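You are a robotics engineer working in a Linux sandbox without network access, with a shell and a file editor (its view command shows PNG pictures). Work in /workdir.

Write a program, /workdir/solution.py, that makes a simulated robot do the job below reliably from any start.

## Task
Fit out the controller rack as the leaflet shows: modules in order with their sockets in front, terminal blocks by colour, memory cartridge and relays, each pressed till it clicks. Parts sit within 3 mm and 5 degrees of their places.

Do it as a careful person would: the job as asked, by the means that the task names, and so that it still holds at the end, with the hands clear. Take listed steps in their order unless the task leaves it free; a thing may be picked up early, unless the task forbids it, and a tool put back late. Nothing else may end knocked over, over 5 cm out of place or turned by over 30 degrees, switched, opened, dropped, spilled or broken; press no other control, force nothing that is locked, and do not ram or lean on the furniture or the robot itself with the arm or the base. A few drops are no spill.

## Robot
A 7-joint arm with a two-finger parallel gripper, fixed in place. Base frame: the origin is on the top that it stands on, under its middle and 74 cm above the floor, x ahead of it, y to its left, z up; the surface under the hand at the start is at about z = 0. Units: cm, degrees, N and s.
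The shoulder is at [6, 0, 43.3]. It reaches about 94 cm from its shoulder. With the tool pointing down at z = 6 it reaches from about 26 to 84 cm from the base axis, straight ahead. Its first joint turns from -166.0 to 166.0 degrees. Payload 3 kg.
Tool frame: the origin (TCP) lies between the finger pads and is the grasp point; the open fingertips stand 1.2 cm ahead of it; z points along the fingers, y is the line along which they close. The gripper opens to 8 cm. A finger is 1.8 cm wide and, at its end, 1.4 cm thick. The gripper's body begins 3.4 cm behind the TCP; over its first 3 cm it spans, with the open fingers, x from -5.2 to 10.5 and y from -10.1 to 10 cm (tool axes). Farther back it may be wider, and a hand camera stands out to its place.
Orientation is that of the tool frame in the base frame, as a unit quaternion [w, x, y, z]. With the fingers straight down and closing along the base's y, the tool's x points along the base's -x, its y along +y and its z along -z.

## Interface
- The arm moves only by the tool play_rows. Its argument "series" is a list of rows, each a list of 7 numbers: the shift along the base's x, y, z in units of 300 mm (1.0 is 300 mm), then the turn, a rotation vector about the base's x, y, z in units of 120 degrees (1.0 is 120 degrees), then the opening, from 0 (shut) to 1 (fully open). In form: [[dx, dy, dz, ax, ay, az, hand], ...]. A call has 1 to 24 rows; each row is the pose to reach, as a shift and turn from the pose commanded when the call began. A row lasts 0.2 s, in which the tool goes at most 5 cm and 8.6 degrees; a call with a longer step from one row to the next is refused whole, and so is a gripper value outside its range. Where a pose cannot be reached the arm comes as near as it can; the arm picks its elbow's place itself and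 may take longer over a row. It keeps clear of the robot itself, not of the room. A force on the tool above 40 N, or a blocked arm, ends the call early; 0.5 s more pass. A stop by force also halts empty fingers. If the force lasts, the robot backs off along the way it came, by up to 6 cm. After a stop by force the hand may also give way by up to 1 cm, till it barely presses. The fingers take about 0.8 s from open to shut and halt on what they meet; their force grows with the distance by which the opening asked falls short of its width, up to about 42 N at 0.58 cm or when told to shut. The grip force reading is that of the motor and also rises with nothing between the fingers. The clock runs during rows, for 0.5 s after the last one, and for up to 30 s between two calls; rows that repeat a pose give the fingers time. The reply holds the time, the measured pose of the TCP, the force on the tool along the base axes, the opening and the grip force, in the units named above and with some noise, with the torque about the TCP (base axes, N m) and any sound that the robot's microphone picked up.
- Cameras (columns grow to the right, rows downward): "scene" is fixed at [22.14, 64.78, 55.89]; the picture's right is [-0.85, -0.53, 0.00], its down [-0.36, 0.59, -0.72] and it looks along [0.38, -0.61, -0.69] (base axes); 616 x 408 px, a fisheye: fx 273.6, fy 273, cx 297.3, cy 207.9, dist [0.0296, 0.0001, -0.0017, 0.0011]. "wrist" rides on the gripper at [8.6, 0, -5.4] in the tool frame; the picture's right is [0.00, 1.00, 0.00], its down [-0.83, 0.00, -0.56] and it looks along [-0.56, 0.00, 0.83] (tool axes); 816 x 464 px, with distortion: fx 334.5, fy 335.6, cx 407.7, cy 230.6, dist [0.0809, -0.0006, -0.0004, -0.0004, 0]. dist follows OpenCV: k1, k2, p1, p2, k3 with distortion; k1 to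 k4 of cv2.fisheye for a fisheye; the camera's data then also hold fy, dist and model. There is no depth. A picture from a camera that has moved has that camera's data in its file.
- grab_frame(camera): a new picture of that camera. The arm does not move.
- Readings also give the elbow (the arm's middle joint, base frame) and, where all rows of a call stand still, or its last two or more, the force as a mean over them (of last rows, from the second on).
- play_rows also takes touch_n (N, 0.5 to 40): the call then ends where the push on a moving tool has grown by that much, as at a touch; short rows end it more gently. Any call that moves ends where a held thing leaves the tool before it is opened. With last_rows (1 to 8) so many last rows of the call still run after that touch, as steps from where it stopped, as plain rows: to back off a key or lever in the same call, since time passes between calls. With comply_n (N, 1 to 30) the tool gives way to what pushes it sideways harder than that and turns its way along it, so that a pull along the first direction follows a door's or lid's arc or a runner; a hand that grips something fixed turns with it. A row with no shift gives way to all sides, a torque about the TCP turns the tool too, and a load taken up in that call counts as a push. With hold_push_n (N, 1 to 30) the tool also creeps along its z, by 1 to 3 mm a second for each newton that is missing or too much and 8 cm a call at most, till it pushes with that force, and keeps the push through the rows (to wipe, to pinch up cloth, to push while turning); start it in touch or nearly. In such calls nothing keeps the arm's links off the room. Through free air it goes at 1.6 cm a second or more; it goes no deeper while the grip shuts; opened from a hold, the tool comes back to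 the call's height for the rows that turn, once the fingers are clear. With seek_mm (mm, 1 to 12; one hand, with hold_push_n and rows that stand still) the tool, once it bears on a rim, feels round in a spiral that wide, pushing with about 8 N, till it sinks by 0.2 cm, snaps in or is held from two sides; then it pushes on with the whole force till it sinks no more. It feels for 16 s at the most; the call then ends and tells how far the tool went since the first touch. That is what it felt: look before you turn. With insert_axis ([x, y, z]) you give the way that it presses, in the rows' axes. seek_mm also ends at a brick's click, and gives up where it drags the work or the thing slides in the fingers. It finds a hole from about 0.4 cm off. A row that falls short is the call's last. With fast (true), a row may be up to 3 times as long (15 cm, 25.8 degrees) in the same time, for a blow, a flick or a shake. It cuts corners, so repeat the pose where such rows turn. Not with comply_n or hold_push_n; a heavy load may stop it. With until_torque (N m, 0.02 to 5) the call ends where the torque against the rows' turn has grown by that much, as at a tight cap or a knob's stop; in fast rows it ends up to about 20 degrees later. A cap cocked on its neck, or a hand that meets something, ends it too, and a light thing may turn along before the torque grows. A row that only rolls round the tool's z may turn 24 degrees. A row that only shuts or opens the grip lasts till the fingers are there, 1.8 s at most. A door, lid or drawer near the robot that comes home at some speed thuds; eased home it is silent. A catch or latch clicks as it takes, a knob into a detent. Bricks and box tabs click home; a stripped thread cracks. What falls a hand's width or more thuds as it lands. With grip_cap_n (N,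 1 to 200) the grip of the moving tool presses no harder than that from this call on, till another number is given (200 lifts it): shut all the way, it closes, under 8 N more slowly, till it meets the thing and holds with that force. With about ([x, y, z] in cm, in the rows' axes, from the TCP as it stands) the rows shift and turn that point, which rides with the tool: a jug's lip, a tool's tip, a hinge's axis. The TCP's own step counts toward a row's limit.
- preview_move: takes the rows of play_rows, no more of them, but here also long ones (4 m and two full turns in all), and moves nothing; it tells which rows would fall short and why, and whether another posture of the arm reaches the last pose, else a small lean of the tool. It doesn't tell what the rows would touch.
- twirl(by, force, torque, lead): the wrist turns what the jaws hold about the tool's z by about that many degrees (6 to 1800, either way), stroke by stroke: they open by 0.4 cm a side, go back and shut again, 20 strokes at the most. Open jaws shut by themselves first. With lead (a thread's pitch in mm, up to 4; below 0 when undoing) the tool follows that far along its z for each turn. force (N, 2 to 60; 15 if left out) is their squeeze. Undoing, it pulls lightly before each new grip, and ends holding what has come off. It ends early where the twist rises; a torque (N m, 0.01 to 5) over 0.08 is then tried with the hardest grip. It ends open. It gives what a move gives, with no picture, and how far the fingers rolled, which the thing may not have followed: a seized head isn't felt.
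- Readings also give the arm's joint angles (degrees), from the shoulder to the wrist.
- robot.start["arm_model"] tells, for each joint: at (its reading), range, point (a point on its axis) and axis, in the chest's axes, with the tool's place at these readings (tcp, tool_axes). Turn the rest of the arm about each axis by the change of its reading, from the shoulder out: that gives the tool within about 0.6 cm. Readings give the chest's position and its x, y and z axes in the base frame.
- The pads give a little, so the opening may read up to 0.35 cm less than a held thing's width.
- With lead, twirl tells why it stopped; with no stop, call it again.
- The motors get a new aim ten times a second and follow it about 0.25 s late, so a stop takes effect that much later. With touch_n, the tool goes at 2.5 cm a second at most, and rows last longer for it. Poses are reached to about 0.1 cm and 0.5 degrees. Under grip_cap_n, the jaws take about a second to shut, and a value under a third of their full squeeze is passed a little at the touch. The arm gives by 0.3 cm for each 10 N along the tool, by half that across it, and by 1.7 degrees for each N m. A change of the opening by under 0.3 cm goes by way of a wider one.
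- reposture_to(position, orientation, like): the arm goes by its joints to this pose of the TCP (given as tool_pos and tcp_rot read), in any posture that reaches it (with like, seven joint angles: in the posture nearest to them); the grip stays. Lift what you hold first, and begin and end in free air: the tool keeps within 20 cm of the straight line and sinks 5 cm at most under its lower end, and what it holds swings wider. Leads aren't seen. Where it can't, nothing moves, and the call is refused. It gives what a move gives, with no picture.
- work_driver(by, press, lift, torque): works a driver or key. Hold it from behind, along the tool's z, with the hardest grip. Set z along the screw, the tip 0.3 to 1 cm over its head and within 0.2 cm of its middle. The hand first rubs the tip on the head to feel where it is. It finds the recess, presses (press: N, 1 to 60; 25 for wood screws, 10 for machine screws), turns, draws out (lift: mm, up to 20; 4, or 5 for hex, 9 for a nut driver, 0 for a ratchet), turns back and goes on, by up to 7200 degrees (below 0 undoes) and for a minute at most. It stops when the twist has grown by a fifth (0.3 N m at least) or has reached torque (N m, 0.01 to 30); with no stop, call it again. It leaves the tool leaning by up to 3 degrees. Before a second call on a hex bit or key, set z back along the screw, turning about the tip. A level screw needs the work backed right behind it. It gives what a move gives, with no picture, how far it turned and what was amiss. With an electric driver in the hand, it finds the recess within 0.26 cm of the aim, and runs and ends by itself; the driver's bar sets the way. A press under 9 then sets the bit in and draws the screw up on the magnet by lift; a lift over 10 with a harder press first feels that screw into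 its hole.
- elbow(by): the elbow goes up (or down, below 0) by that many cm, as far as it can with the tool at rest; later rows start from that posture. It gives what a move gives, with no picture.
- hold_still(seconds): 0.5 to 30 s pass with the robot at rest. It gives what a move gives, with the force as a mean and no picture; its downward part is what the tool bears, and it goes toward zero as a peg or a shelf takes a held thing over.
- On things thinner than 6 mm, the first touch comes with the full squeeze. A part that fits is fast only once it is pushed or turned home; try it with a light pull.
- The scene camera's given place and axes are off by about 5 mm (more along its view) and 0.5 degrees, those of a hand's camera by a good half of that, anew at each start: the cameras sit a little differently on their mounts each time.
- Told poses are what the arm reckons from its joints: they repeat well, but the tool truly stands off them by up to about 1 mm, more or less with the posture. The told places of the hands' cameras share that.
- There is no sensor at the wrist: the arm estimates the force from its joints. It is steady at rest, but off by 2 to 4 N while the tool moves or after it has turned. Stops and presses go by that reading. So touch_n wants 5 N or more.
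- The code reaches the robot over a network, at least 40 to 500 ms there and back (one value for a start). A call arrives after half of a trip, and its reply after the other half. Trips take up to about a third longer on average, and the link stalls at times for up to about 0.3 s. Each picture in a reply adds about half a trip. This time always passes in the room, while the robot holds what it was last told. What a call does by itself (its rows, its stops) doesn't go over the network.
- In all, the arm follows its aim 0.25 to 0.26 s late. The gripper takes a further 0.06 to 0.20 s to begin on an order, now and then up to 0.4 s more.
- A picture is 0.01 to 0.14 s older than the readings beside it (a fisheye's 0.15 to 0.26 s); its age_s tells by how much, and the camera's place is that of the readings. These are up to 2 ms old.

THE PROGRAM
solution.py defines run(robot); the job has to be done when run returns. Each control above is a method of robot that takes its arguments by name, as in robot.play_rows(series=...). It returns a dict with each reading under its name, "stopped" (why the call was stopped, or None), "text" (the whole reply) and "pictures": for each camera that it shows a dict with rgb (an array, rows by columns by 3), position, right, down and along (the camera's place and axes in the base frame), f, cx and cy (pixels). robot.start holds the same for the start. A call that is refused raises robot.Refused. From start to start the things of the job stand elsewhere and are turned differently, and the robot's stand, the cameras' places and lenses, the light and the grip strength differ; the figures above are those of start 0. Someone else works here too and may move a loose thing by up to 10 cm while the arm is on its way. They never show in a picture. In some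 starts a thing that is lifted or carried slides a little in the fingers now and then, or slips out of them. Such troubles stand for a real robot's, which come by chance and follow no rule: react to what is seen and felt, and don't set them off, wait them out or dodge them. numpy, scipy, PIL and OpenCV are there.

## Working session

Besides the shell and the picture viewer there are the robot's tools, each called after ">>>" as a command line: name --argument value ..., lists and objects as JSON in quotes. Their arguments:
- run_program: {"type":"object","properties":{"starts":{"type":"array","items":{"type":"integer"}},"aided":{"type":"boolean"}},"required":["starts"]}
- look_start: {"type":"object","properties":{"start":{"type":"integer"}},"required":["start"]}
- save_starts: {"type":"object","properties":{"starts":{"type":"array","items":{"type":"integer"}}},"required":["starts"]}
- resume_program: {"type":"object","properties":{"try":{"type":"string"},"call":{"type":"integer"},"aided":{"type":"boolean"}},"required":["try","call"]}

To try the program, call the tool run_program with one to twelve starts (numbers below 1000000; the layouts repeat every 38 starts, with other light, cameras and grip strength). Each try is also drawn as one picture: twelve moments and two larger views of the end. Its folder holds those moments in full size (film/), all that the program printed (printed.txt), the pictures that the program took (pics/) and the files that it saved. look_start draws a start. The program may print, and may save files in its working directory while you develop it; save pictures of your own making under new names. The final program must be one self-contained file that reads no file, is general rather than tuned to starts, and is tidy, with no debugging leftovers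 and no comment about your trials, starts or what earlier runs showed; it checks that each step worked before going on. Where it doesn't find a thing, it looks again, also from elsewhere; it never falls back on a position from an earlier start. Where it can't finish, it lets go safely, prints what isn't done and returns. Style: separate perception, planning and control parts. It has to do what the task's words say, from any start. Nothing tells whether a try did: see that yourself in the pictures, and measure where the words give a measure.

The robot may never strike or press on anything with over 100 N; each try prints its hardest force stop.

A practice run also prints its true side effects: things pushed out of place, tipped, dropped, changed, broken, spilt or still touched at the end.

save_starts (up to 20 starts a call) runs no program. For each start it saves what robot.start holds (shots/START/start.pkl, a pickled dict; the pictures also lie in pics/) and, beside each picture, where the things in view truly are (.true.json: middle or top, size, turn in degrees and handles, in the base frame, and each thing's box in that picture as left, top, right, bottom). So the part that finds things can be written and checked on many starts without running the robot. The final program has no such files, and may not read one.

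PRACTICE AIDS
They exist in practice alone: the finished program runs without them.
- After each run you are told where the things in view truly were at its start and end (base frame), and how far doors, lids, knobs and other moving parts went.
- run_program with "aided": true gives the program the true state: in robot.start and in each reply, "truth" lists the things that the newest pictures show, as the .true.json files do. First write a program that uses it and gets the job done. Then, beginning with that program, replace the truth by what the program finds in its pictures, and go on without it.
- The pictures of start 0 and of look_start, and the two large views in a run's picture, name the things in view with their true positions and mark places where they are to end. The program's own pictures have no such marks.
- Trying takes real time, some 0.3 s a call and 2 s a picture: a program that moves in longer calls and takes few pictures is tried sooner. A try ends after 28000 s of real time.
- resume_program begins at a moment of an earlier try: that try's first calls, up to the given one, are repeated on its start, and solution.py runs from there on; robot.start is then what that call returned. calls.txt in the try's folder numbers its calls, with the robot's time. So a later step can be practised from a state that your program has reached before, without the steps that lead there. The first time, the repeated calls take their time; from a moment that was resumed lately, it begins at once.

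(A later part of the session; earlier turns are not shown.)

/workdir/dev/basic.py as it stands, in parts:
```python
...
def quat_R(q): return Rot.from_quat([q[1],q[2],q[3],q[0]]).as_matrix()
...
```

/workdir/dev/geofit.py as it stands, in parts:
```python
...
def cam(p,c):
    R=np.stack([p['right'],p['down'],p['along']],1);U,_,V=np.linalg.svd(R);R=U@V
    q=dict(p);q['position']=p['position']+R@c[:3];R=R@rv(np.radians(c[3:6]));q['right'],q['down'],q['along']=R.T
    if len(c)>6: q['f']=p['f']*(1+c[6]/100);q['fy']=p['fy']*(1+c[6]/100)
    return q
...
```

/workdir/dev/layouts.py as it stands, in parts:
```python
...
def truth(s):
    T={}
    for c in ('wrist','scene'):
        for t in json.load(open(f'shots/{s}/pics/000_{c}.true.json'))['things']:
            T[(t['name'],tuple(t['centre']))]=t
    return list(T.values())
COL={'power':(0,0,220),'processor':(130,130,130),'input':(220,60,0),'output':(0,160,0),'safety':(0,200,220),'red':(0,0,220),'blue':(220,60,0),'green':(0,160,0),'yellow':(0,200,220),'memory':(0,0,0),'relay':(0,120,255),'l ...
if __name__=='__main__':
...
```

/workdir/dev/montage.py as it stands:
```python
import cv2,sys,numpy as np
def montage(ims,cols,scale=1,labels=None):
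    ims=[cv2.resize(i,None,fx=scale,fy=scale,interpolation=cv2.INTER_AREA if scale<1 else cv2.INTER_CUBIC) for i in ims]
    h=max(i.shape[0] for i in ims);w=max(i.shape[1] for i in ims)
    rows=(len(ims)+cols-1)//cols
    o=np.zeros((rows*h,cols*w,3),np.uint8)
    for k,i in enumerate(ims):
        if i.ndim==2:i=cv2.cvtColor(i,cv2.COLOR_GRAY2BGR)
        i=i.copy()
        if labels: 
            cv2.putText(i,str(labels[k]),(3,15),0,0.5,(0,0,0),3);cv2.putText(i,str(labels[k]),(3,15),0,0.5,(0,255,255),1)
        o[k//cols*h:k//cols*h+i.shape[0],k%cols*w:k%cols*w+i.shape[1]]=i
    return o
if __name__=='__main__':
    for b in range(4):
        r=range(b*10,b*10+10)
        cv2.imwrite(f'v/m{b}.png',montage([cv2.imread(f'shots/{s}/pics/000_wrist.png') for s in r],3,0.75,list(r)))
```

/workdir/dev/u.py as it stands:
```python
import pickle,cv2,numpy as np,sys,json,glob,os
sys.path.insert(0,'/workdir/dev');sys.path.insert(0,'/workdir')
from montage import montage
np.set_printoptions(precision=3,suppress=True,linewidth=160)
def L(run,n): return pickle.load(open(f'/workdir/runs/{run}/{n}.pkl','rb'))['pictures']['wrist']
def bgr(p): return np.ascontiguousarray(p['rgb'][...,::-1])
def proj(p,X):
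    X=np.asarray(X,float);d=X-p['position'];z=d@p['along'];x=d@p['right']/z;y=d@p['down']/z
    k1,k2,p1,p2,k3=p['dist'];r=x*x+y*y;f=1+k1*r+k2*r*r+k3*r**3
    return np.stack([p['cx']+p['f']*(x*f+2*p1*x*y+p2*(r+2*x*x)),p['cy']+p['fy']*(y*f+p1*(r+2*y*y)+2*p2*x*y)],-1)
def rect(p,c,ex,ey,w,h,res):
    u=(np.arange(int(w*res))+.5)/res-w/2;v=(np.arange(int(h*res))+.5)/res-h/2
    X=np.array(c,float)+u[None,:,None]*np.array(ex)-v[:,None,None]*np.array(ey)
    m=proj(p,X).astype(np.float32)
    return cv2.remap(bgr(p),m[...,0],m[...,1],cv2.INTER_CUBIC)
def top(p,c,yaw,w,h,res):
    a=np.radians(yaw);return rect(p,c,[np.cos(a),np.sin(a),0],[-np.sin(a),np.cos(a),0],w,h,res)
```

View /workdir/v/a.png

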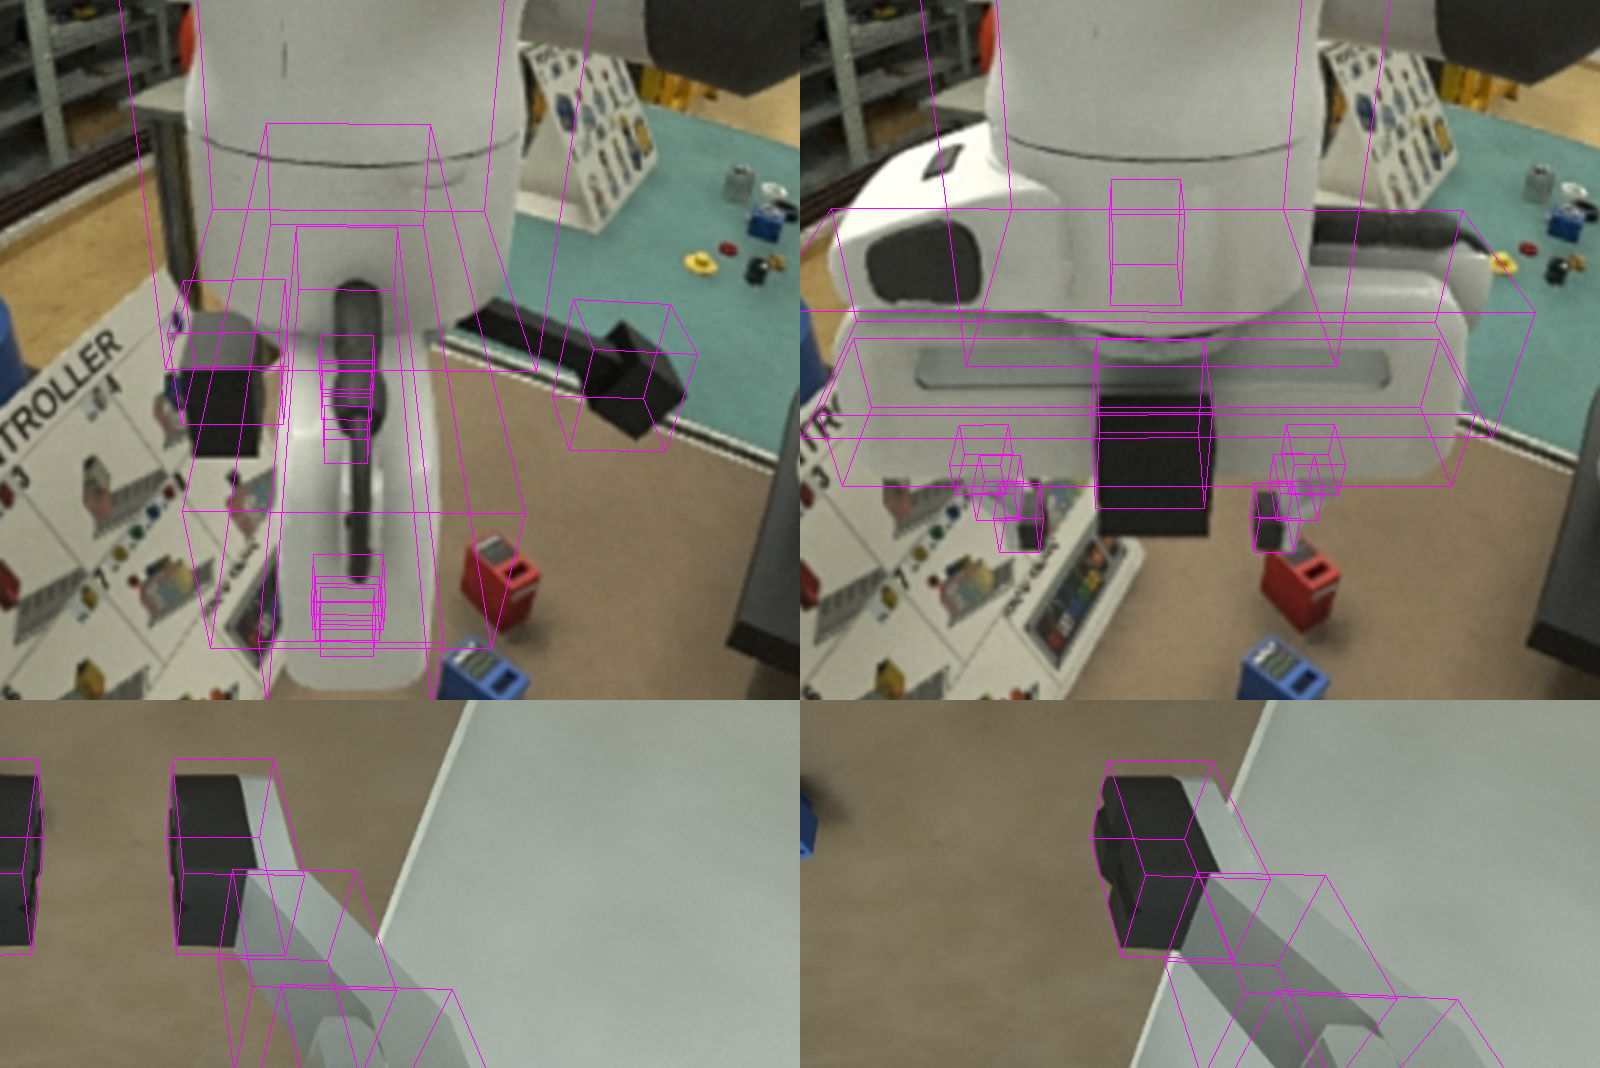

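```bash
cd /workdir; mkdir -p src; python3 - <<'E'
import sys;sys.path.insert(0,'dev')
from geofit import *
c=np.array([0.131,0.275,-0.159,-0.175,0.202,-0.09])
def P(r,n):
    p=L(r,n);p['position']=p['position']+[.12,-.03,0];return cam(p,c)
a=np.radians(-68);ex=np.array([np.cos(a),np.sin(a),0]);ey=np.array([-np.sin(a),np.cos(a),0])
I=[rect(P('004_start0','a5'),np.array([33.63,63.7,3.1])-ey*2.9,ex,[0,0,1],4,7,50),top(P('006_start0','g1'),[9.68,40.35,2.5],-75.76+90,2,3.5,100),top(P('004_start0','c1'),[33.63,63.7,6.2],-68,4,7,50)]
im=np.hstack(I)
p=P('004_start0','a1');a=np.radians(-81);ex=np.array([np.cos(a),np.sin(a),0]);n=np.array([-np.sin(a),np.cos(a),0])
J=[]
for lean in (60,62,65):
    e=n*np.cos(np.radians(lean))+np.array([0,0,1])*np.sin(np.radians(lean));o=np.array([53.8,46,0.1])-n*9.65
    j=rect(p,o+e*15,ex,e,50,35,10);cv2.rectangle(j,(40,28),(460,325),(255,0,255),1);J.append(j)
cv2.imwrite('v/a.png',np.hstack([im]+J))
E
cat > src/a_models.py <<'E'
"""Fits out the controller rack: modules, terminal blocks, memory cartridge and relays.

Sections: geometry, models, perception, planning, control, the job.
Lengths are in cm and angles in degrees. A pose is a 4x4 matrix, in the base frame unless named otherwise.
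"""
import itertools

import cv2
import numpy as np
from scipy.optimize import least_squares
from scipy.spatial.transform import Rotation

# ======================================================================================
# Geometry
# ======================================================================================

X, Y, Z = np.eye(3)
CORNER_SIGNS = np.array(list(itertools.product((-1.0, 1.0), repeat=3)))


def turn(vector):
    """Rotation matrix of a rotation vector."""
    return Rotation.from_rotvec(vector, degrees=True).as_matrix()


def turn_vector(rotation):
    return Rotation.from_matrix(rotation).as_rotvec(degrees=True)


def make_pose(rotation=np.eye(3), position=(0, 0, 0)):
    pose = np.eye(4)
    pose[:3, :3], pose[:3, 3] = rotation, position
    return pose


def shifted(pose, offset):
    """The pose (or stack of poses) moved along the base axes."""
    pose = pose.copy()
    pose[..., :3, 3] += offset
    return pose


def invert(pose):
    return make_pose(pose[:3, :3].T, -pose[:3, :3].T @ pose[:3, 3])


def apply(pose, points):
    return np.asarray(points, float) @ pose[:3, :3].T + pose[:3, 3]


def length(vectors):
    return np.linalg.norm(vectors, axis=-1)


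def unit(vectors):
    return vectors / (length(vectors)[..., None] + 1e-12)


def angle_between(a, b):
    return np.degrees(np.arccos(np.clip((a * b).sum(-1), -1, 1)))


def pose_gap(a, b, point=(0, 0, 0)):
    """Distance (at a point given in their own frame) and angle between two poses."""
    return length(apply(a, point) - apply(b, point)), length(turn_vector(a[:3, :3] @ b[:3, :3].T))


def ramp(value, zero, one):
    return np.clip((value - zero) / (one - zero), 0, 1)


# ======================================================================================
# Models
# ======================================================================================

RED, ORANGE, YELLOW, GREEN, BLUE, LIGHT, DARK, BLACK, SHADE, TABLE, ANY = range(11)
PRINT_THICKNESS = 0.06


def box(x, y, z, tone=ANY, rounding=0.0):
    """A box of one tone; each extent is a (from, to) pair or a half width about zero."""
    spans = np.array([(-e, e) if np.isscalar(e) else sorted(e) for e in (x, y, z)], float)
    return spans.mean(1), (spans[:, 1] - spans[:, 0]) / 2, tone, rounding


class Shape:
    """Boxes in a common frame. The first is the body; very thin ones stand for prints and openings."""

    def __init__(self, boxes):
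        self.boxes = list(boxes)
        self.centres, self.halves, self.tones, self.roundings = map(np.array, zip(*self.boxes))
        self.solid = 2 * self.halves.min(1) > PRINT_THICKNESS
        low, high = (self.centres - self.halves).min(0), (self.centres + self.halves).max(0)
        self.middle, self.size, self.radius = (low + high) / 2, high - low, length(high - low) / 2
        self.corners = (self.centres[:, None] + CORNER_SIGNS * self.halves[:, None])[self.solid].reshape(-1, 3)
        self._edges = None

    def trace(self, origin, rays):
        """Distance along each ray to the first box that it hits (inf for none), and that box's tone."""
        inverse = (1 / np.where(abs(rays) < 1e-9, 1e-9, rays)).astype(np.float32)
        enter, leave = np.float32(0), np.float32(np.inf)
        for axis in range(3):
            middle = (self.centres[:, axis, None] - origin[axis]).astype(np.float32) * inverse[:, axis]
            half = self.halves[:, axis, None].astype(np.float32) * abs(inverse[:, axis])
            enter, leave = np.maximum(enter, middle - half), np.minimum(leave, middle + half)
        depths = np.where(enter < leave, enter, np.inf)
        depth = depths.min(0)
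        return depth, np.where(np.isfinite(depth), self.tones[depths.argmin(0)], ANY)

    def edges(self):
        """Short pieces of all edges: middles, half spans, the two faces' normals and the rounding."""
        if self._edges is None:
            pieces = []
            step = np.clip(self.radius / 7, 0.3, 0.8)
            for (centre, half, tone, rounding), solid in zip(self.boxes, self.solid):
                if not solid and tone == ANY:
                    continue
                thin = half.argmin()
                facing = np.eye(3)[thin] * np.sign(centre[thin] - self.centres[0, thin])
                for along, one, other in itertools.product(range(3), (-1, 1), (-1, 1)):
                    first, second = np.eye(3)[along - 1] * one, np.eye(3)[along - 2] * other
                    middle = centre + (first + second) * half
                    if not solid:
                        if along == thin or (first + second) @ facing < 0:
                            continue
                        first = second = facing
                    reach = half[along] - min(0.12, half[along] / 2)
                    count = max(1, round(2 * reach / step))
                    span = np.eye(3)[along] * reach / count
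                    pieces += [(middle + span * (2 * k + 1 - count), span, first, second, rounding)
                               for k in range(count)]
            self._edges = [np.array(column) for column in zip(*pieces)]
        return self._edges

    def resting(self, rotation, place, level):
        """The pose with this rotation that has its middle over `place` and its lowest corner at `level`."""
        middle = rotation @ self.middle
        lowest = (self.corners @ rotation[2]).min()
        return make_pose(rotation, (place[0] - middle[0], place[1] - middle[1], level - lowest))


class Thing:
    """A shape somewhere in the room; the pose is None while its place is unknown."""

    def __init__(self, shape, pose=None):
        self.shape, self.pose = shape, pose

    @property
    def middle(self):
        return apply(self.pose, self.shape.middle)

    def trace(self, origin, rays):
        depth, tone = np.full(len(rays), np.inf), np.full(len(rays), ANY)
        offset = self.middle - origin
        near = offset @ offset - np.maximum(rays @ offset, 0) ** 2 < self.shape.radius ** 2
        if near.any():
            depth[near], tone[near] = self.shape.trace(apply(invert(self.pose), origin), rays[near] @ self.pose[:3, :3])
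        return depth, tone


class Part(Thing):
    """A thing to be fitted. Its frame lies under its middle, and `seat` is where that goes in the rack."""

    def __init__(self, name, shape, seat, reversible, needs=None):
        super().__init__(shape)
        self.name, self.seat, self.reversible, self.needs = name, np.array(seat), reversible, needs
        self.seated = False
        self.sighting = np.inf  # effective distance from which its pose was measured


def module_shape(tone, socket_width, socket_length):
    return Shape([box(1.6, 2.9, (0, 6.2), tone, 0.05),
                  box(1.39, (-0.39, 2.6), (6.19, 6.21), DARK),
                  box(socket_width / 2, (SOCKET_Y - socket_length / 2, SOCKET_Y + socket_length / 2),
                      (6.19, 6.205), SHADE),
                  box(1.3, (-2.91, -2.89), (4.6, 5.4), LIGHT),
                  box(1.1, (-2.91, -2.89), (0.9, 3.7)),
                  box(0.8, (-0.5, 2.3), (-0.005, 0.01), SHADE)])


def block_shape(tone):
    return Shape([box(1.35, 0.75, (0.6, 2.5), tone, 0.12),
                  box(1.09, 0.49, (0, 0.65), tone, 0.04),
                  box(1.1, 0.62, (2.49, 2.505))]
                 + [box((x - 0.16, x + 0.16), 0.16, (2.49, 2.53), ORANGE) for x in (-0.9, -0.3, 0.3, 0.9)])


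# The rack's x runs from slot 1 to the relays, and its y from the front to the back.
SLOT_X = -10.4 + 3.4 * np.arange(5)
RELAY_X = (7.0, 11.2)
SOCKET_Y = -1.6
BACKPLANE_TOP, MODULE_TOP = 1.4, 7.6
PLUG_LENGTH = 0.7

RACK = Shape([box(13.97, 5.17, (0, 0.37), LIGHT, 0.08),
              box((-12.4, 5.2), (-4.2, 3.4), (0.35, BACKPLANE_TOP), DARK, 0.19)]
             + [box((x - 0.7, x + 0.7), (-0.4, 2.2), (BACKPLANE_TOP, 2.05), DARK, 0.06) for x in SLOT_X]
             + [box((x - 1.385, x + 1.385), 3.18, (0.35, 1.95), DARK) for x in RELAY_X]
             + [box((x - 0.74, x + 0.74), 0.95, (1.94, 1.955), SHADE) for x in RELAY_X])
CARTRIDGE = Shape([box(1.1, 0.6, (0.7, 2.7), BLACK, 0.16),
                   box(0.76, 0.44, (0, 0.75), ANY, 0.04),
                   box(0.8, 0.36, (2.69, 2.715), LIGHT)])
RELAY = Shape([box(1.1, 1.4, (0.95, 4.1), ORANGE, 0.15),
               box(1.1, 1.4, (0.6, 0.97), BLACK, 0.02),
               box(0.72, 0.88, (0, 0.62)),
               box(0.3, 0.6, (4.09, 4.12), LIGHT)])

# The leaflet's frame lies in its leaning sheet, at the middle of the lower edge.
LEAFLET_LEAN = turn(X * 62)
LEAFLET = Shape([box(21, (0, 29.7), (-0.2, 0), LIGHT)])
LEAFLET_FOOT = Shape([box(21, (0, 2), (0, 0.1), LIGHT), box(24, (-3, 0), (0, 0.1), TABLE),
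                      box((-24, -21), (0, 1), (0, 0.1), TABLE), box((21, 24), (0, 1), (0, 0.1), TABLE),
                      box(24, (2, 3), (0, 0.1))])
LEAFLET_WITH_STAND = Shape([box(21.3, (-0.3, 30), (-4, 0.3)), box(21.3, (0, 25), (-11, 0)),
                            box(21.3, (0, 17), (-17, 0))])

# The robot's own stand: mounting plate, column, first link and camera mast.
ROBOT_STAND = Shape([box((-20, 15), (-12.7, 21.8), (6.5, 10.1)), box(9.5, 9.5, (0, 6.5)),
                     box((-10, 13.5), 8, (10, 50)), box((-21, -10), (11, 22), (10, 90))])


def make_steps():
    """The leaflet's steps in order; the parts of one step may go in any order."""
    layout = (("power supply", RED, "red"), ("processor", LIGHT, None), ("input", BLUE, "blue"),
              ("output", GREEN, "green"), ("safety", YELLOW, "yellow"))
    modules, blocks, cartridges = [], [], []
    for x, (name, tone, colour) in zip(SLOT_X, layout):
        shape = module_shape(tone, 2.27, 1.08) if colour else module_shape(tone, 1.62, 0.96)
        module = Part(f"{name} module", shape, (x, 0, BACKPLANE_TOP), False, modules[-1] if modules else None)
        modules.append(module)
        if colour:
            blocks.append(Part(f"{colour} terminal block", block_shape(tone), (x, SOCKET_Y, MODULE_TOP - 0.6),
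                               True, module))
        else:
            cartridges.append(Part("memory cartridge", CARTRIDGE, (x, SOCKET_Y, MODULE_TOP - 0.7), True, module))
    relays = [Part(f"relay K{k + 1}", RELAY, (x, 0, BACKPLANE_TOP), True) for k, x in enumerate(RELAY_X)]
    return [[module] for module in modules] + [blocks, cartridges, relays]


# The hand in the tool frame, with a little room to spare: body, upper body, bracket, camera, its stalk, wrist.
HAND_BODY = [box(2.3, 10.3, (-7, -3.25)), box(3.2, 10.6, (-11.5, -7)), box((-5.3, -2), 1.7, (-10, -4.5)),
             box((7.4, 9.8), 1.7, (-8.5, -4.6)), box((2, 10.7), 1.7, (-10, -5.6)), box(4.7, (-9, 4.7), (-16, -10))]
PAD_AHEAD = 0.3  # from the TCP to the middle of the pads


def finger_boxes(opening, spare=0.0):
    sections = ((0.9, 0.0, 1.5, -0.65, 1.2), (1.0, 0.6, 2.1, -2.0, -0.65), (1.05, 0.9, 2.65, -3.4, -2.0))
    return [box(width + spare, (side * (opening / 2 + inner), side * (opening / 2 + outer + spare)),
                (back - spare, front + spare))
            for side in (-1, 1) for width, inner, outer, back, front in sections]


UPRIGHT = np.eye(3)
ON_A_SIDE = [turn(X * 90), turn(Y * 90), turn(X * -90), turn(Y * -90)]
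UPSIDE_DOWN = turn(X * 180)


def quarter_turns_from_upright(pose):
    return int(round(angle_between(pose[:3, 2], Z) / 90))
E
cat > src/b_perception.py <<'E'
# ======================================================================================
# Perception
# ======================================================================================

# For each coloured tone: its hue, the hue's tolerance and the saturation from which it counts.
HUES = {RED: (0, 10, 0.28), ORANGE: (22, 10, 0.42), YELLOW: (47, 11, 0.44), GREEN: (132, 30, 0.18),
        BLUE: (225, 18, 0.26)}
TABLE_CHROMA = np.array([0.19, -0.19], np.float32)  # log red/green and log blue/green
EDGE_STEP = 0.5  # px between the samples across an edge


def sample(image, pixels, interpolation=cv2.INTER_LINEAR):
    """The image's values at a grid of pixel places."""
    return cv2.remap(image, pixels.astype(np.float32), None, interpolation, borderMode=cv2.BORDER_REPLICATE)


class Camera:
    """The wrist camera: its lens, its place on the tool and its colour balance."""

    def __init__(self, picture, tool, opening):
        self.height, self.width = picture["rgb"].shape[:2]
        self.focal = np.array([picture["f"], picture.get("fy", picture["f"])], float)
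        self.centre = np.array([picture["cx"], picture["cy"]], float)
        self.distortion = np.array(picture.get("dist", np.zeros(5)), float)
        axes = np.column_stack([picture[key] for key in ("right", "down", "along")])
        self.told_mount = invert(tool) @ make_pose(turn(turn_vector(axes)), picture["position"])
        self.mount = self.told_mount
        shanks = [[(0.5, side * (opening / 2 + y), z) for y in np.linspace(1.3, 1.7, 9)]
                  for side in (-1, 1) for z in np.linspace(-2.0, -1.5, 9)]
        pixels = self.project(apply(invert(self.mount), shanks))
        white = np.median(sample(np.asarray(picture["rgb"], np.float32), pixels), axis=(0, 1)) + 1
        self.gains = (white.mean() / white).astype(np.float32)
        self.table_chroma, self.table_value = TABLE_CHROMA, float(white.mean())

    def project(self, points):
        """Pixels of points in the camera's frame; those behind it land far outside the picture."""
        flat = points[..., :2] / np.maximum(points[..., 2:], 1e-3)
        flat = flat / np.maximum(length(flat)[..., None] / 2.5, 1)
        x, y = flat[..., 0], flat[..., 1]
        k1, k2, p1, p2, k3 = self.distortion
        r2 = x * x + y * y
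        radial = 1 + r2 * (k1 + r2 * (k2 + r2 * k3))
        bent = np.stack([x * radial + 2 * p1 * x * y + p2 * (r2 + 2 * x * x),
                         y * radial + p1 * (r2 + 2 * y * y) + 2 * p2 * x * y], -1)
        return bent * self.focal + self.centre

    def rays(self, pixels):
        bent = (np.asarray(pixels, float).reshape(-1, 1, 2) - self.centre) / self.focal
        flat = cv2.undistortPoints(bent, np.eye(3), self.distortion).reshape(-1, 2)
        return unit(np.column_stack([flat, np.ones(len(flat))]))

    def tone_maps(self, image):
        """For each tone, how well each pixel of a balanced image shows it (0 to 255)."""
        smooth = cv2.GaussianBlur(image, (0, 0), 0.9) + 1
        hue, saturation, value = cv2.split(cv2.cvtColor(smooth, cv2.COLOR_RGB2HSV))
        chroma = np.log(smooth[..., ::2] / smooth[..., 1:2])
        table = length(chroma[::4, ::4] - TABLE_CHROMA) < 0.09
        if table.mean() > 0.08:
            self.table_chroma = np.median(chroma[::4, ::4][table], axis=0)
            self.table_value = float(np.median(value[::4, ::4][table]))
        brightness = np.log(value / self.table_value)
        brownness = chroma @ self.table_chroma / (self.table_chroma @ self.table_chroma)
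        grey = ramp(brownness, 0.7, 0.5) * ramp(saturation, 0.38, 0.26)
        bright = 1 / (1 + np.exp(-(brightness + 0.22) / 0.16))
        black = ramp(brightness, -0.7, -1.0) * ramp(saturation, 0.55, 0.4)
        maps = {tone: ramp(abs((hue - centre + 180) % 360 - 180), 1.3 * width, 0.7 * width)
                * ramp(saturation, least, least + 0.12) for tone, (centre, width, least) in HUES.items()}
        maps[LIGHT] = grey * np.sqrt(bright)
        maps[DARK] = np.maximum(grey * np.sqrt(1 - bright), black)
        maps[BLACK] = np.maximum(grey * (1 - bright), black)
        maps[SHADE] = 1 - bright
        maps[TABLE] = ramp(length(chroma - self.table_chroma), 0.16, 0.09) * (1 - black)
        maps[ANY] = np.full_like(value, 0.5)
        return np.stack([(255 * maps[tone]).astype(np.uint8) for tone in range(ANY + 1)])


class View:
    """One wrist picture with the tool pose at which it was taken."""

    def __init__(self, camera, picture, tool, opening):
        self.camera, self.tool = camera, tool
        self.image = np.asarray(picture["rgb"], np.float32) * camera.gains
        self.maps = camera.tone_maps(self.image)
        self.fingers = Thing(Shape(finger_boxes(opening, spare=0.1)), tool)

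    @property
    def pose(self):
        return self.tool @ self.camera.mount

    @property
    def eye(self):
        return self.pose[:3, 3]

    def project(self, points):
        return self.camera.project(apply(invert(self.pose), points))

    def rays(self, pixels):
        return self.camera.rays(pixels) @ self.pose[:3, :3].T

    def contains(self, pixels, border=0):
        limit = np.array([self.camera.width, self.camera.height]) - 1 - border
        return ((pixels >= border) & (pixels <= limit)).all(-1)

    def shows(self, tones, pixels):
        """How well the pixels show the tones, from 0 to 1."""
        columns = np.clip(np.rint(pixels[..., 0]), 0, self.camera.width - 1).astype(int)
        rows = np.clip(np.rint(pixels[..., 1]), 0, self.camera.height - 1).astype(int)
        return self.maps[tones, rows, columns] / np.float32(255)

    def depth_of(self, things, rays):
        """Distance along each ray to the fingers or the nearest of the things."""
        eye = self.eye
        return np.min([thing.trace(eye, rays)[0] for thing in [self.fingers, *things]], axis=0)

    def sees(self, points, things):
        offsets = points - self.eye
        return self.contains(self.project(points)) & (self.depth_of(things, unit(offsets)) > length(offsets))

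    def scale_at(self, point):
        """Pixels per cm."""
        return self.camera.focal[0] / max((point - self.eye) @ self.pose[:3, 2], 4.0)


def tone_weights(shape, tones, covered):
    """For a drawn shape, weights that reward each tone where it is due, and punish the body's tone around it."""
    width = max(2, round(0.11 * np.sqrt(covered.sum())))
    rim = cv2.dilate(covered.astype(np.uint8), np.ones((2 * width + 1,) * 2, np.uint8)).astype(bool) & ~covered
    weights = {tone: (tones == tone) / np.sqrt((tones == tone).sum() + 0.1 * covered.sum() + 1)
               for tone in set(shape.tones) - {ANY}}
    weights[shape.tones[0]] = weights[shape.tones[0]] - rim / np.sqrt(rim.sum() + 1)
    total = sum(abs(weight).sum() for weight in weights.values()) + 1e-9
    return {tone: (weight / total).astype(np.float32) for tone, weight in weights.items()}


def agreement(thing, view, others):
    """How well the picture's tones agree with the thing (-1 to 1), and the share of it that is in sight."""
    eye = view.eye
    ahead = unit(thing.middle - eye)
    right = unit(np.cross(view.pose[:3, 1], ahead))
    steps = np.linspace(-1.25, 1.25, 64) * thing.shape.radius
    points = thing.middle + steps[None, :, None] * right + steps[:, None, None] * np.cross(ahead, right)
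    rays, pixels = unit(points - eye).reshape(-1, 3), view.project(points)
    inside = view.contains(pixels)
    if not inside.any():
        return 0.0, 0.0
    depth, tones = (a.reshape(inside.shape) for a in thing.trace(eye, rays))
    covered = np.isfinite(depth)
    behind = view.depth_of(others, rays).reshape(inside.shape)
    open_ = inside & (behind > np.where(covered, depth - 0.3, length(thing.middle - eye)))
    score = seen = 0.0
    for tone, weight in tone_weights(thing.shape, tones, covered).items():
        score += (weight * (2 * view.shows(tone, pixels) - 1))[open_].sum()
        seen += abs(weight)[open_].sum()
    return score / (seen + 1e-6), (open_ & covered).sum() / max(covered.sum(), 1)


def search(shape, rotations, view, place, level, reach, others, count=1):
    """Slides drawings of the shape over a level around a place; returns the best (score, pose) pairs."""
    eye = view.eye
    centre = np.array([place[0], place[1], level + shape.size.min() / 2])
    stretch = min(length(centre - eye) / max(eye[2] - centre[2], 1), 2.5) if shape.radius < 10 else 1
    cell = min(shape.radius * np.sqrt(stretch) / 15, 0.6)
    inner, outer = int(1.25 * shape.radius * stretch / cell), int(reach / cell)
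    steps = cell * np.arange(-inner - outer, inner + outer + 1)
    points = centre + steps[None, :, None] * X + steps[:, None, None] * Y
    pixels = view.project(points)
    open_ = view.sees(points.reshape(-1, 3), others).reshape(pixels.shape[:2])
    evidence = {tone: ((sample(view.maps[tone], pixels) / 127.5 - 1) * open_).astype(np.float32)
                for tone in set(shape.tones) - {ANY}}
    window = points[outer:outer + 2 * inner + 1, outer:outer + 2 * inner + 1]
    rays = unit(window - eye).reshape(-1, 3)
    found = []
    for rotation in rotations:
        pose = shape.resting(rotation, place, level)
        depth, tones = (a.reshape(window.shape[:2]) for a in Thing(shape, pose).trace(eye, rays))
        scores = sum(cv2.matchTemplate(evidence[tone], weight, cv2.TM_CCORR)
                     for tone, weight in tone_weights(shape, tones, np.isfinite(depth)).items())
        _, best, _, (column, row) = cv2.minMaxLoc(scores)
        found.append((best, shifted(pose, cell * np.array([column - outer, row - outer, 0]))))
    distinct = []
    for score, pose in sorted(found, key=lambda pair: -pair[0]):
        if len(distinct) < count and all(pose_gap(pose, other)[1] > 25 for _, other in distinct):
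            distinct.append((score, pose))
    return distinct


def visible_edges(thing, view, others):
    """Edge pieces in sight: their points, pixels, half spans and normals in the picture, and the tones beside them."""
    middles, spans, first, second, rounding = thing.shape.edges()
    eye = view.eye
    towards = unit(apply(invert(thing.pose), eye) - middles)
    a, b = (towards * first).sum(1, keepdims=True), (towards * second).sum(1, keepdims=True)
    outward = unit(np.where(a * b < 0, first * abs(b) + second * abs(a), first + second))
    points = apply(thing.pose, middles + rounding[:, None] * (outward - first - second))
    spans = spans @ thing.pose[:3, :3].T
    pixels = view.project(points)
    along = (view.project(points + spans) - view.project(points - spans)) / 2
    least, most = np.minimum(a, b)[:, 0], np.maximum(a, b)[:, 0]
    keep = np.flatnonzero(view.contains(pixels, 5) & (length(along) > 0.6) & (most > 0.08)
                          & ((least < 0) | (least > 0.2)))
    if len(keep):
        offsets = apply(thing.pose, middles[keep]) - eye
        keep = keep[thing.trace(eye, unit(offsets))[0] > length(offsets) - 0.06]
    if not len(keep):
        return None
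    points, pixels, along = points[keep], pixels[keep], along[keep]
    normals = unit(along[:, ::-1] * (1, -1))
    clear, tones = np.ones(len(keep), bool), []
    for side in (-1, 1):
        tones.append(thing.trace(eye, view.rays(pixels + side * 1.5 * normals))[1])
        clear &= view.depth_of(others, view.rays(pixels + side * 2.5 * normals)) > length(points - eye) - 0.3
    return [array[clear] for array in (points, pixels, along, normals, *tones)] if clear.any() else None


def edge_evidence(thing, view, others, offsets, pivot, axes):
    """For each edge piece in sight: how it moves with the pose, and the contrast and merit at each offset across it."""
    edges = visible_edges(thing, view, others)
    if edges is None:
        return None
    points, pixels, along, normals, before, after = edges
    wide = np.concatenate([offsets[0] - EDGE_STEP * np.arange(3, 0, -1), offsets,
                           offsets[-1] + EDGE_STEP * np.arange(1, 4)])
    line = pixels[:, None] + wide[None, :, None] * normals[:, None]
    colours = np.mean([sample(view.image, line + k * along[:, None], cv2.INTER_CUBIC)
                       for k in np.linspace(-0.9, 0.9, 5)], axis=0)
    contrast = length(colours[:, 5:-1] + colours[:, 4:-2] - colours[:, 2:-4] - colours[:, 1:-5]) / 2
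    change = view.shows(after[:, None], line) - view.shows(before[:, None], line)
    fitting = np.clip(0.4 + 1.5 * (change[:, 6:] - change[:, :-6]), 0.05, 1)
    strength = np.maximum(contrast - 3, 0)
    slope = np.column_stack([((view.project(points + 0.01 * axis) - pixels) * normals).sum(1) / 0.01
                             for axis in np.eye(3)])
    motion = np.hstack([slope @ axes, np.radians(np.cross(points - pivot, slope)) @ axes])
    return motion, contrast, fitting * strength / (strength + 12)


def coarse_step(motion, merit, offsets, spread):
    """The pose change, drawn from within the spread, that lays the most edge pieces on likely edges."""
    random = np.random.default_rng(0)
    rows = np.arange(0, len(motion), 1 + len(motion) // 250)
    best = np.zeros(6)
    for narrowing, blur in ((1, 2.5), (0.35, 1.5), (0.12, 1.0)):
        soft = cv2.GaussianBlur(merit[rows].astype(np.float32), (15, 1), blur)
        steps = np.vstack([best, best + narrowing * spread * random.standard_normal((2000, 6))])
        columns = np.rint((steps @ motion[rows].T - offsets[0]) / EDGE_STEP).astype(int)
        within = np.clip(columns, 0, len(offsets) - 1)
        scores = (soft[np.arange(len(rows)), within] * (within == columns)).mean(1)
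        best = steps[(scores - 0.002 * ((steps / spread) ** 2).sum(1)).argmax()]
    return best


def fit_edges(thing, views, spread, others, axes=np.eye(3)):
    """Refines a pose on the edges in the views; returns it with the share of edge pieces that were found.

    `spread` is the uncertainty of the given pose: three shifts along `axes` and three turns about them.
    """
    spread = np.maximum(np.array(spread, float), 1e-4)
    pivot = thing.middle
    scale = max(view.scale_at(pivot) for view in views)
    first_reach = np.clip(2 * scale * (spread[:3].max() + np.radians(spread[3:].max()) * thing.shape.radius / 2), 4, 30)

    def changed(by):
        rotation = turn(axes @ by[3:])
        return make_pose(rotation, pivot + axes @ by[:3] - rotation @ pivot) @ thing.pose

    change, support = np.zeros(6), 0.0
    for stage, reach in enumerate((int(first_reach), 4, 3)):
        offsets = np.arange(-reach, reach + 0.1, EDGE_STEP)
        moved = Thing(thing.shape, changed(change))
        evidence = [edge_evidence(moved, view, others, offsets, moved.middle, axes) for view in views]
        evidence = [found for found in evidence if found is not None]
        if not evidence:
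            return thing.pose, 0.0
        motion, contrast, merit = (np.vstack(column) for column in zip(*evidence))
        left, middle, right = contrast[:, :-2], contrast[:, 1:-1], contrast[:, 2:]
        peaks = merit[:, 1:-1] * ((middle > left) & (middle >= right))
        places = offsets[1:-1] + EDGE_STEP * np.clip((right - left) / (2 * abs(2 * middle - left - right) + 1e-6), -1, 1)
        step = coarse_step(motion, merit, offsets, spread) if stage == 0 else np.zeros(6)
        rows = np.arange(len(motion))
        for tolerance in (1.5, 1.0, 0.7):
            misses = places - (motion @ step)[:, None]
            weights = peaks / (1 + (misses / tolerance) ** 2) ** 1.5
            chosen = weights.argmax(1)
            weighted = 2 * motion.T * weights[rows, chosen]
            step = np.linalg.solve(weighted @ motion + np.diag(spread ** -2),
                                   weighted @ places[rows, chosen] - change / spread ** 2)
        change += step
        support = ((abs(misses[rows, chosen]) < 1.0) & (peaks[rows, chosen] > 0.08)).sum() / (len(rows) + 3)
    return changed(change), support


def headings(step, full=360):
    return [turn(Z * angle) for angle in np.arange(0, full, step)]


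def ground_point(view, pixel, level):
    ray = view.rays(pixel)[0]
    return view.eye + ray * (level - view.eye[2]) / min(ray[2], -0.1)


def find_rack(view):
    """The rack's pose if the view shows it well enough, else None."""
    place = ground_point(view, view.camera.centre, 0)
    stand = [Thing(ROBOT_STAND, np.eye(4))]
    for _, rough in search(RACK, headings(5), view, place, 0, 55, stand, count=3):
        rotations = [turn(Z * angle) @ rough[:3, :3] for angle in (-4, -2, 0, 2, 4)]
        pose = search(RACK, rotations, view, rough[:3, 3], 0, 3, stand)[0][1]
        best = None
        for ends in (np.eye(4), make_pose(turn(Z * 180))):
            fitted, _ = fit_edges(Thing(RACK, pose @ ends), [view], (0.5, 0.5, 0.15, 0, 0, 1.2), stand)
            fitted, support = fit_edges(Thing(RACK, fitted), [view], (0.1, 0.1, 0.2, 0.4, 0.4, 0.3), stand)
            score, seen = agreement(Thing(RACK, fitted), view, stand)
            if score > 0.3 and seen > 0.5 and support > 0.5 and (best is None or support > best[0]):
                best = support, fitted
        if best:
            heading = np.degrees(np.arctan2(best[1][1, 0], best[1][0, 0]))
            return make_pose(turn(Z * heading), best[1][:3, 3] * (1, 1, 0))
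    return None


def calibrate(camera, views, rack_pose, others):
    """Finds the camera's true mount from views of the rack; returns the rack's pose, or None with too few good views."""
    marks = np.array([(x, y, 1) for x in (-11, 11) for y in (-3, 3)], float)
    sightings = []
    for view in views:
        pose, _ = fit_edges(Thing(RACK, rack_pose), [view], (0.45, 0.45, 0.2, 0, 0, 0.5), others)
        pose, support = fit_edges(Thing(RACK, pose), [view], (0.15, 0.15, 0.3, 0.6, 0.6, 0.4), others)
        if support > 0.55 and agreement(Thing(RACK, pose), view, others)[1] > 0.6:
            seen = apply(invert(view.pose) @ pose, marks)
            sightings.append((view.tool, seen, 0.002 * length(seen).mean()))
    if len(sightings) < 3:
        return None

    def unpack(values):
        return (camera.told_mount @ make_pose(turn(values[3:6]), values[:3]),
                rack_pose @ make_pose(turn(Z * values[9]), values[6:9]))

    def errors(values):
        mount, rack = unpack(values)
        misses = [((apply(tool @ mount, seen) - apply(rack, marks)) / noise).ravel() for tool, seen, noise in sightings]
        return np.concatenate(misses + [values[:6] / 0.5, [rack[2, 3] / 0.04]])

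    camera.mount, rack_pose = unpack(least_squares(errors, np.zeros(10), loss="soft_l1").x)
    return rack_pose


def find_leaflet(views, rack, others):
    """The pose of the leaflet, which stands behind the rack and faces it, or None."""
    level = rack.pose[2, 3]
    rotations = [turn(Z * angle) @ rack.pose[:3, :3] for angle in range(-45, 46, 3)]
    rough = [search(LEAFLET_FOOT, rotations, view, apply(rack.pose, (0, 25, 0)), level, 35, others)[0] for view in views]
    best = 0.3, None
    for _, foot in sorted(rough, key=lambda pair: -pair[0])[:3]:
        pose = foot @ make_pose(LEAFLET_LEAN, (0, 0, 0.15))
        for spread in ((1.5, 0.5, 0, 0, 0, 1.5), (0.4, 0.2, 0.1, 0.5, 0, 0.5)):
            pose, support = fit_edges(Thing(LEAFLET, pose), views, spread, others, foot[:3, :3])
        if support > best[0]:
            best = support, pose
    return best[1]


def unexplained_patches(view, known):
    """For each tone, the (pixel, area in px) of the patches that no known thing accounts for."""
    stride = 3
    pixels = np.stack(np.meshgrid(np.arange(1, view.camera.width, stride), np.arange(1, view.camera.height, stride)), -1)
    rays, eye = view.rays(pixels), view.eye
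    nearest, due = np.full(len(rays), np.inf), np.full(len(rays), TABLE)
    for thing in [view.fingers, *known]:
        depth, tones = thing.trace(eye, rays)
        due[depth < nearest] = tones[depth < nearest]
        nearest = np.minimum(nearest, depth)
    due = due.reshape(pixels.shape[:2])
    greys = (LIGHT, DARK, BLACK)
    patches = {}
    for tone in (*HUES, LIGHT, BLACK):
        alike = (tone,) if tone in HUES else greys
        explained = cv2.dilate(np.isin(due, (*alike, SHADE, ANY)).astype(np.uint8), np.ones((5, 5), np.uint8))
        shown = np.max([view.shows(other, pixels) for other in alike], axis=0) > 0.55
        mask = cv2.morphologyEx((shown & (explained == 0)).astype(np.uint8), cv2.MORPH_CLOSE, np.ones((3, 3), np.uint8))
        mask = cv2.morphologyEx(mask, cv2.MORPH_OPEN, np.ones((2, 2), np.uint8))
        _, _, stats, centres = cv2.connectedComponentsWithStats(mask)
        patches[tone] = [(stride * centre, stride ** 2 * area) for centre, area in zip(centres[1:], stats[1:, 4])]
    return patches
E
cat > dev/build.sh <<'E'
cd /workdir; python3 - <<'P'
import glob
open('solution.py','w').write('\n\n'.join(open(f).read() for f in sorted(glob.glob('src/*.py'))))
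P
cp solution.py dev/sol.py
E
sh dev/build.sh; cat > dev/t1.py <<'E'
from u import *
import time
from sol import *
from layouts import truth
from basic import quat_R
from scipy.spatial.transform import Rotation
racks={}
for s in range(40):
    d=pickle.load(open(f'shots/{s}/start.pkl','rb'));p=d['pictures']['wrist'];T=make_pose(quat_R(d['tcp_rot']),d['tool_pos'])
    t=time.time();cam=Camera(p,T,d['opening']);v=View(cam,p,T,d['opening']);t1=time.time()
    r=find_rack(v);t2=time.time();o=''
    if r is not None:
        racks[s]=r
        f,sup=fit_edges(Thing(RACK,r),[v],(.3,.3,.3,.4,.4,.3),[])
        o=f'{r[:2,3]} {np.degrees(np.arctan2(r[1,0],r[0,0])):.1f} sup {sup:.2f} {np.array(agreement(Thing(RACK,f),v,[]))}'
        l=find_leaflet([v],Thing(RACK,r),[Thing(RACK,r)])
        tl=[(t['centre'],t['yaw']) for t in truth(s) if t['name']=='leaflet']
        if l is not None: o+=f' L {(l[:3,3]+9.65*np.cross(Z,l[:3,0])).round(1)} {np.degrees(np.arctan2(l[1,0],l[0,0])):.1f} {angle_between(l[:3,2],Z):.1f}'
        o+=f' {tl}'
    print(s,cam.table_chroma,'%.2f %.2f'%(t1-t,t2-t1),o)
pickle.dump(racks,open('dev/racks.pkl','wb'))
E
python3 dev/t1.py
```

```text
0 [ 0.154 -0.156] 0.09 0.26 [23.753 49.757] -90.2 sup 0.97 [0.638 1.   ] L [53.5 45.9  0.1] -81.4 61.9 []
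1 [ 0.18  -0.179] 0.11 0.38 [19.094 44.733] -90.1 sup 0.98 [0.785 1.   ] L [43.3 35.3  0.1] -90.0 62.1 [([43.1, 56.5, 13.3], -90.0)]
2 [ 0.171 -0.185] 0.08 0.43 [45.135 30.909] 179.6 sup 0.98 [0.734 0.539] L [77.8  3.8  0.1] -178.9 62.0 [([51.7, 3.5, 13.3], -178.0)]
3 [ 0.168 -0.175] 0.09 0.39 [49.892 35.745] -180.0 sup 0.98 [0.794 1.   ] []
4 [ 0.179 -0.18 ] 0.05 0.24 [ 45.059 -14.306] 179.8 sup 0.98 [0.772 0.731] L [ 60.3 -47.4   0.2] 171.5 62.0 [([49.4, -45.3, 13.3], 172.0)]
5 [ 0.18  -0.173] 0.04 0.22 [19.224 40.103] -89.9 sup 0.96 [0.69 1.  ] L [46.5 32.6  0.1] -94.5 62.0 [([45.5, 27.2, 13.3], -95.0)]
6 [ 0.145 -0.158] 0.04 0.57 
7 [ 0.173 -0.176] 0.08 0.41 [52.358 18.067] -135.0 sup 0.98 [0.789 0.92 ] []
8 [ 0.17  -0.171] 0.04 0.27 [14.272 49.777] -89.8 sup 0.82 [0.807 0.939] L [18.5 42.5  0.1] -90.1 62.0 []
9 [ 0.17 -0.17] 0.04 0.26 [52.556 18.349] -135.0 sup 0.97 [0.803 1.   ] L [58.7 18.   0.2] -134.8 62.0 []
10 [ 0.182 -0.189] 0.04 0.49 
11 [ 0.172 -0.19 ] 0.04 0.22 [50.213 35.749] -179.7 sup 0.95 [0.801 0.796] L [ 65.9 -19.5   0.2] -179.9 62.0 [([49.7, 9.5, 13.3], 173.0)]
12 [ 0.174 -0.167] 0.08 0.26 
13 [ 0.181 -0.17 ] 0.07 0.48 [24.379 49.908] -89.9 sup 0.95 [0.761 1.   ] []
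14 [ 0.182 -0.183] 0.08 0.25 [24.166 49.463] -90.0 sup 0.96 [0.683 1.   ] []
15 [ 0.176 -0.198] 0.04 0.44 
16 [ 0.17  -0.175] 0.04 0.33 [23.629 45.171] -90.3 sup 0.93 [0.786 1.   ] []
17 [ 0.185 -0.18 ] 0.05 0.65 
18 [ 0.169 -0.181] 0.04 0.21 [41.313 22.219] -135.2 sup 0.97 [0.791 0.865] []
19 [ 0.177 -0.185] 0.05 0.22 [24.398 49.781] -90.0 sup 0.96 [0.74 1.  ] L [28.9 48.4  0.1] -90.0 62.0 [([55.9, 41.2, 13.3], -99.0)]
20 [ 0.167 -0.168] 0.04 0.21 [45.016 25.482] -135.2 sup 0.96 [0.832 0.745] L [66.8  0.6 -0.1] -135.8 62.4 [([67.1, 1.0, 13.3], -136.0)]
21 [ 0.168 -0.165] 0.04 0.22 [24.172 49.794] -90.0 sup 0.98 [0.781 1.   ] [([56.3, 39.8, 13.3], -86.0)]
22 [ 0.175 -0.176] 0.04 0.21 [23.899 49.791] -89.9 sup 0.98 [0.749 1.   ] L [58.7 48.1  0.1] -84.1 62.0 [([57.1, 55.1, 13.3], -84.0)]
23 [ 0.165 -0.18 ] 0.04 0.20 [ 40.096 -18.959] -179.8 sup 0.98 [0.766 0.656] [([49.6, -53.3, 13.3], 180.0)]
24 [ 0.176 -0.17 ] 0.04 0.21 [52.121 18.707] -135.0 sup 0.98 [0.757 0.967] L [67.1 -8.3  0.3] -139.8 61.0 [([67.7, -8.5, 13.3], -140.0)]
25 [ 0.186 -0.194] 0.04 0.21 [24.203 50.418] -89.8 sup 0.98 [0.794 1.   ] L [53.9 50.1  0.1] -99.3 61.9 [([53.1, 49.1, 13.3], -99.0)]
26 [ 0.188 -0.157] 0.04 0.39 
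27 [ 0.174 -0.18 ] 0.04 0.21 [23.758 50.433] -89.8 sup 0.97 [0.773 0.8  ] L [28.7 45.8  0.1] -90.2 62.0 []
28 [ 0.171 -0.191] 0.04 0.23 [23.815 49.899] -89.9 sup 0.97 [0.722 1.   ] [([51.5, 49.6, 13.3], -92.0)]
29 [ 0.158 -0.18 ] 0.04 0.22 [48.17  22.103] -134.8 sup 0.89 [0.743 0.86 ] L [ 67.9 -37.8   0.1] -134.8 62.0 [([72.4, 4.2, 13.3], -138.0)]
30 [ 0.18  -0.177] 0.04 0.40 
31 [ 0.174 -0.172] 0.04 0.24 [ 45.069 -18.903] 179.8 sup 0.92 [0.751 0.616] []
32 [ 0.179 -0.172] 0.04 0.51 
33 [ 0.179 -0.175] 0.04 0.34 [24.22  49.748] -89.9 sup 0.87 [0.8   0.974] []
34 [ 0.174 -0.181] 0.04 0.43 
35 [ 0.166 -0.187] 0.08 0.31 [14.023 50.108] -89.8 sup 0.97 [0.748 1.   ] L [44.  58.9  0.6] -99.4 61.4 [([43.9, 58.8, 13.3], -100.0)]
36 [ 0.174 -0.192] 0.04 0.25 [49.888 35.967] 180.0 sup 0.99 [0.803 0.977] L [55.7  6.8  0.1] 172.3 62.0 [([52.4, 7.4, 13.3], 172.0)]
37 [ 0.177 -0.168] 0.04 0.22 [24.141 49.889] -90.0 sup 0.98 [0.807 1.   ] L [56.  48.9  0.1] -98.1 61.6 [([55.8, 49.0, 13.3], -98.0)]
38 [ 0.182 -0.176] 0.04 0.41 
39 [ 0.171 -0.162] 0.04 0.25 [18.731 45.295] -89.6 sup 0.96 [0.802 1.   ] []
```

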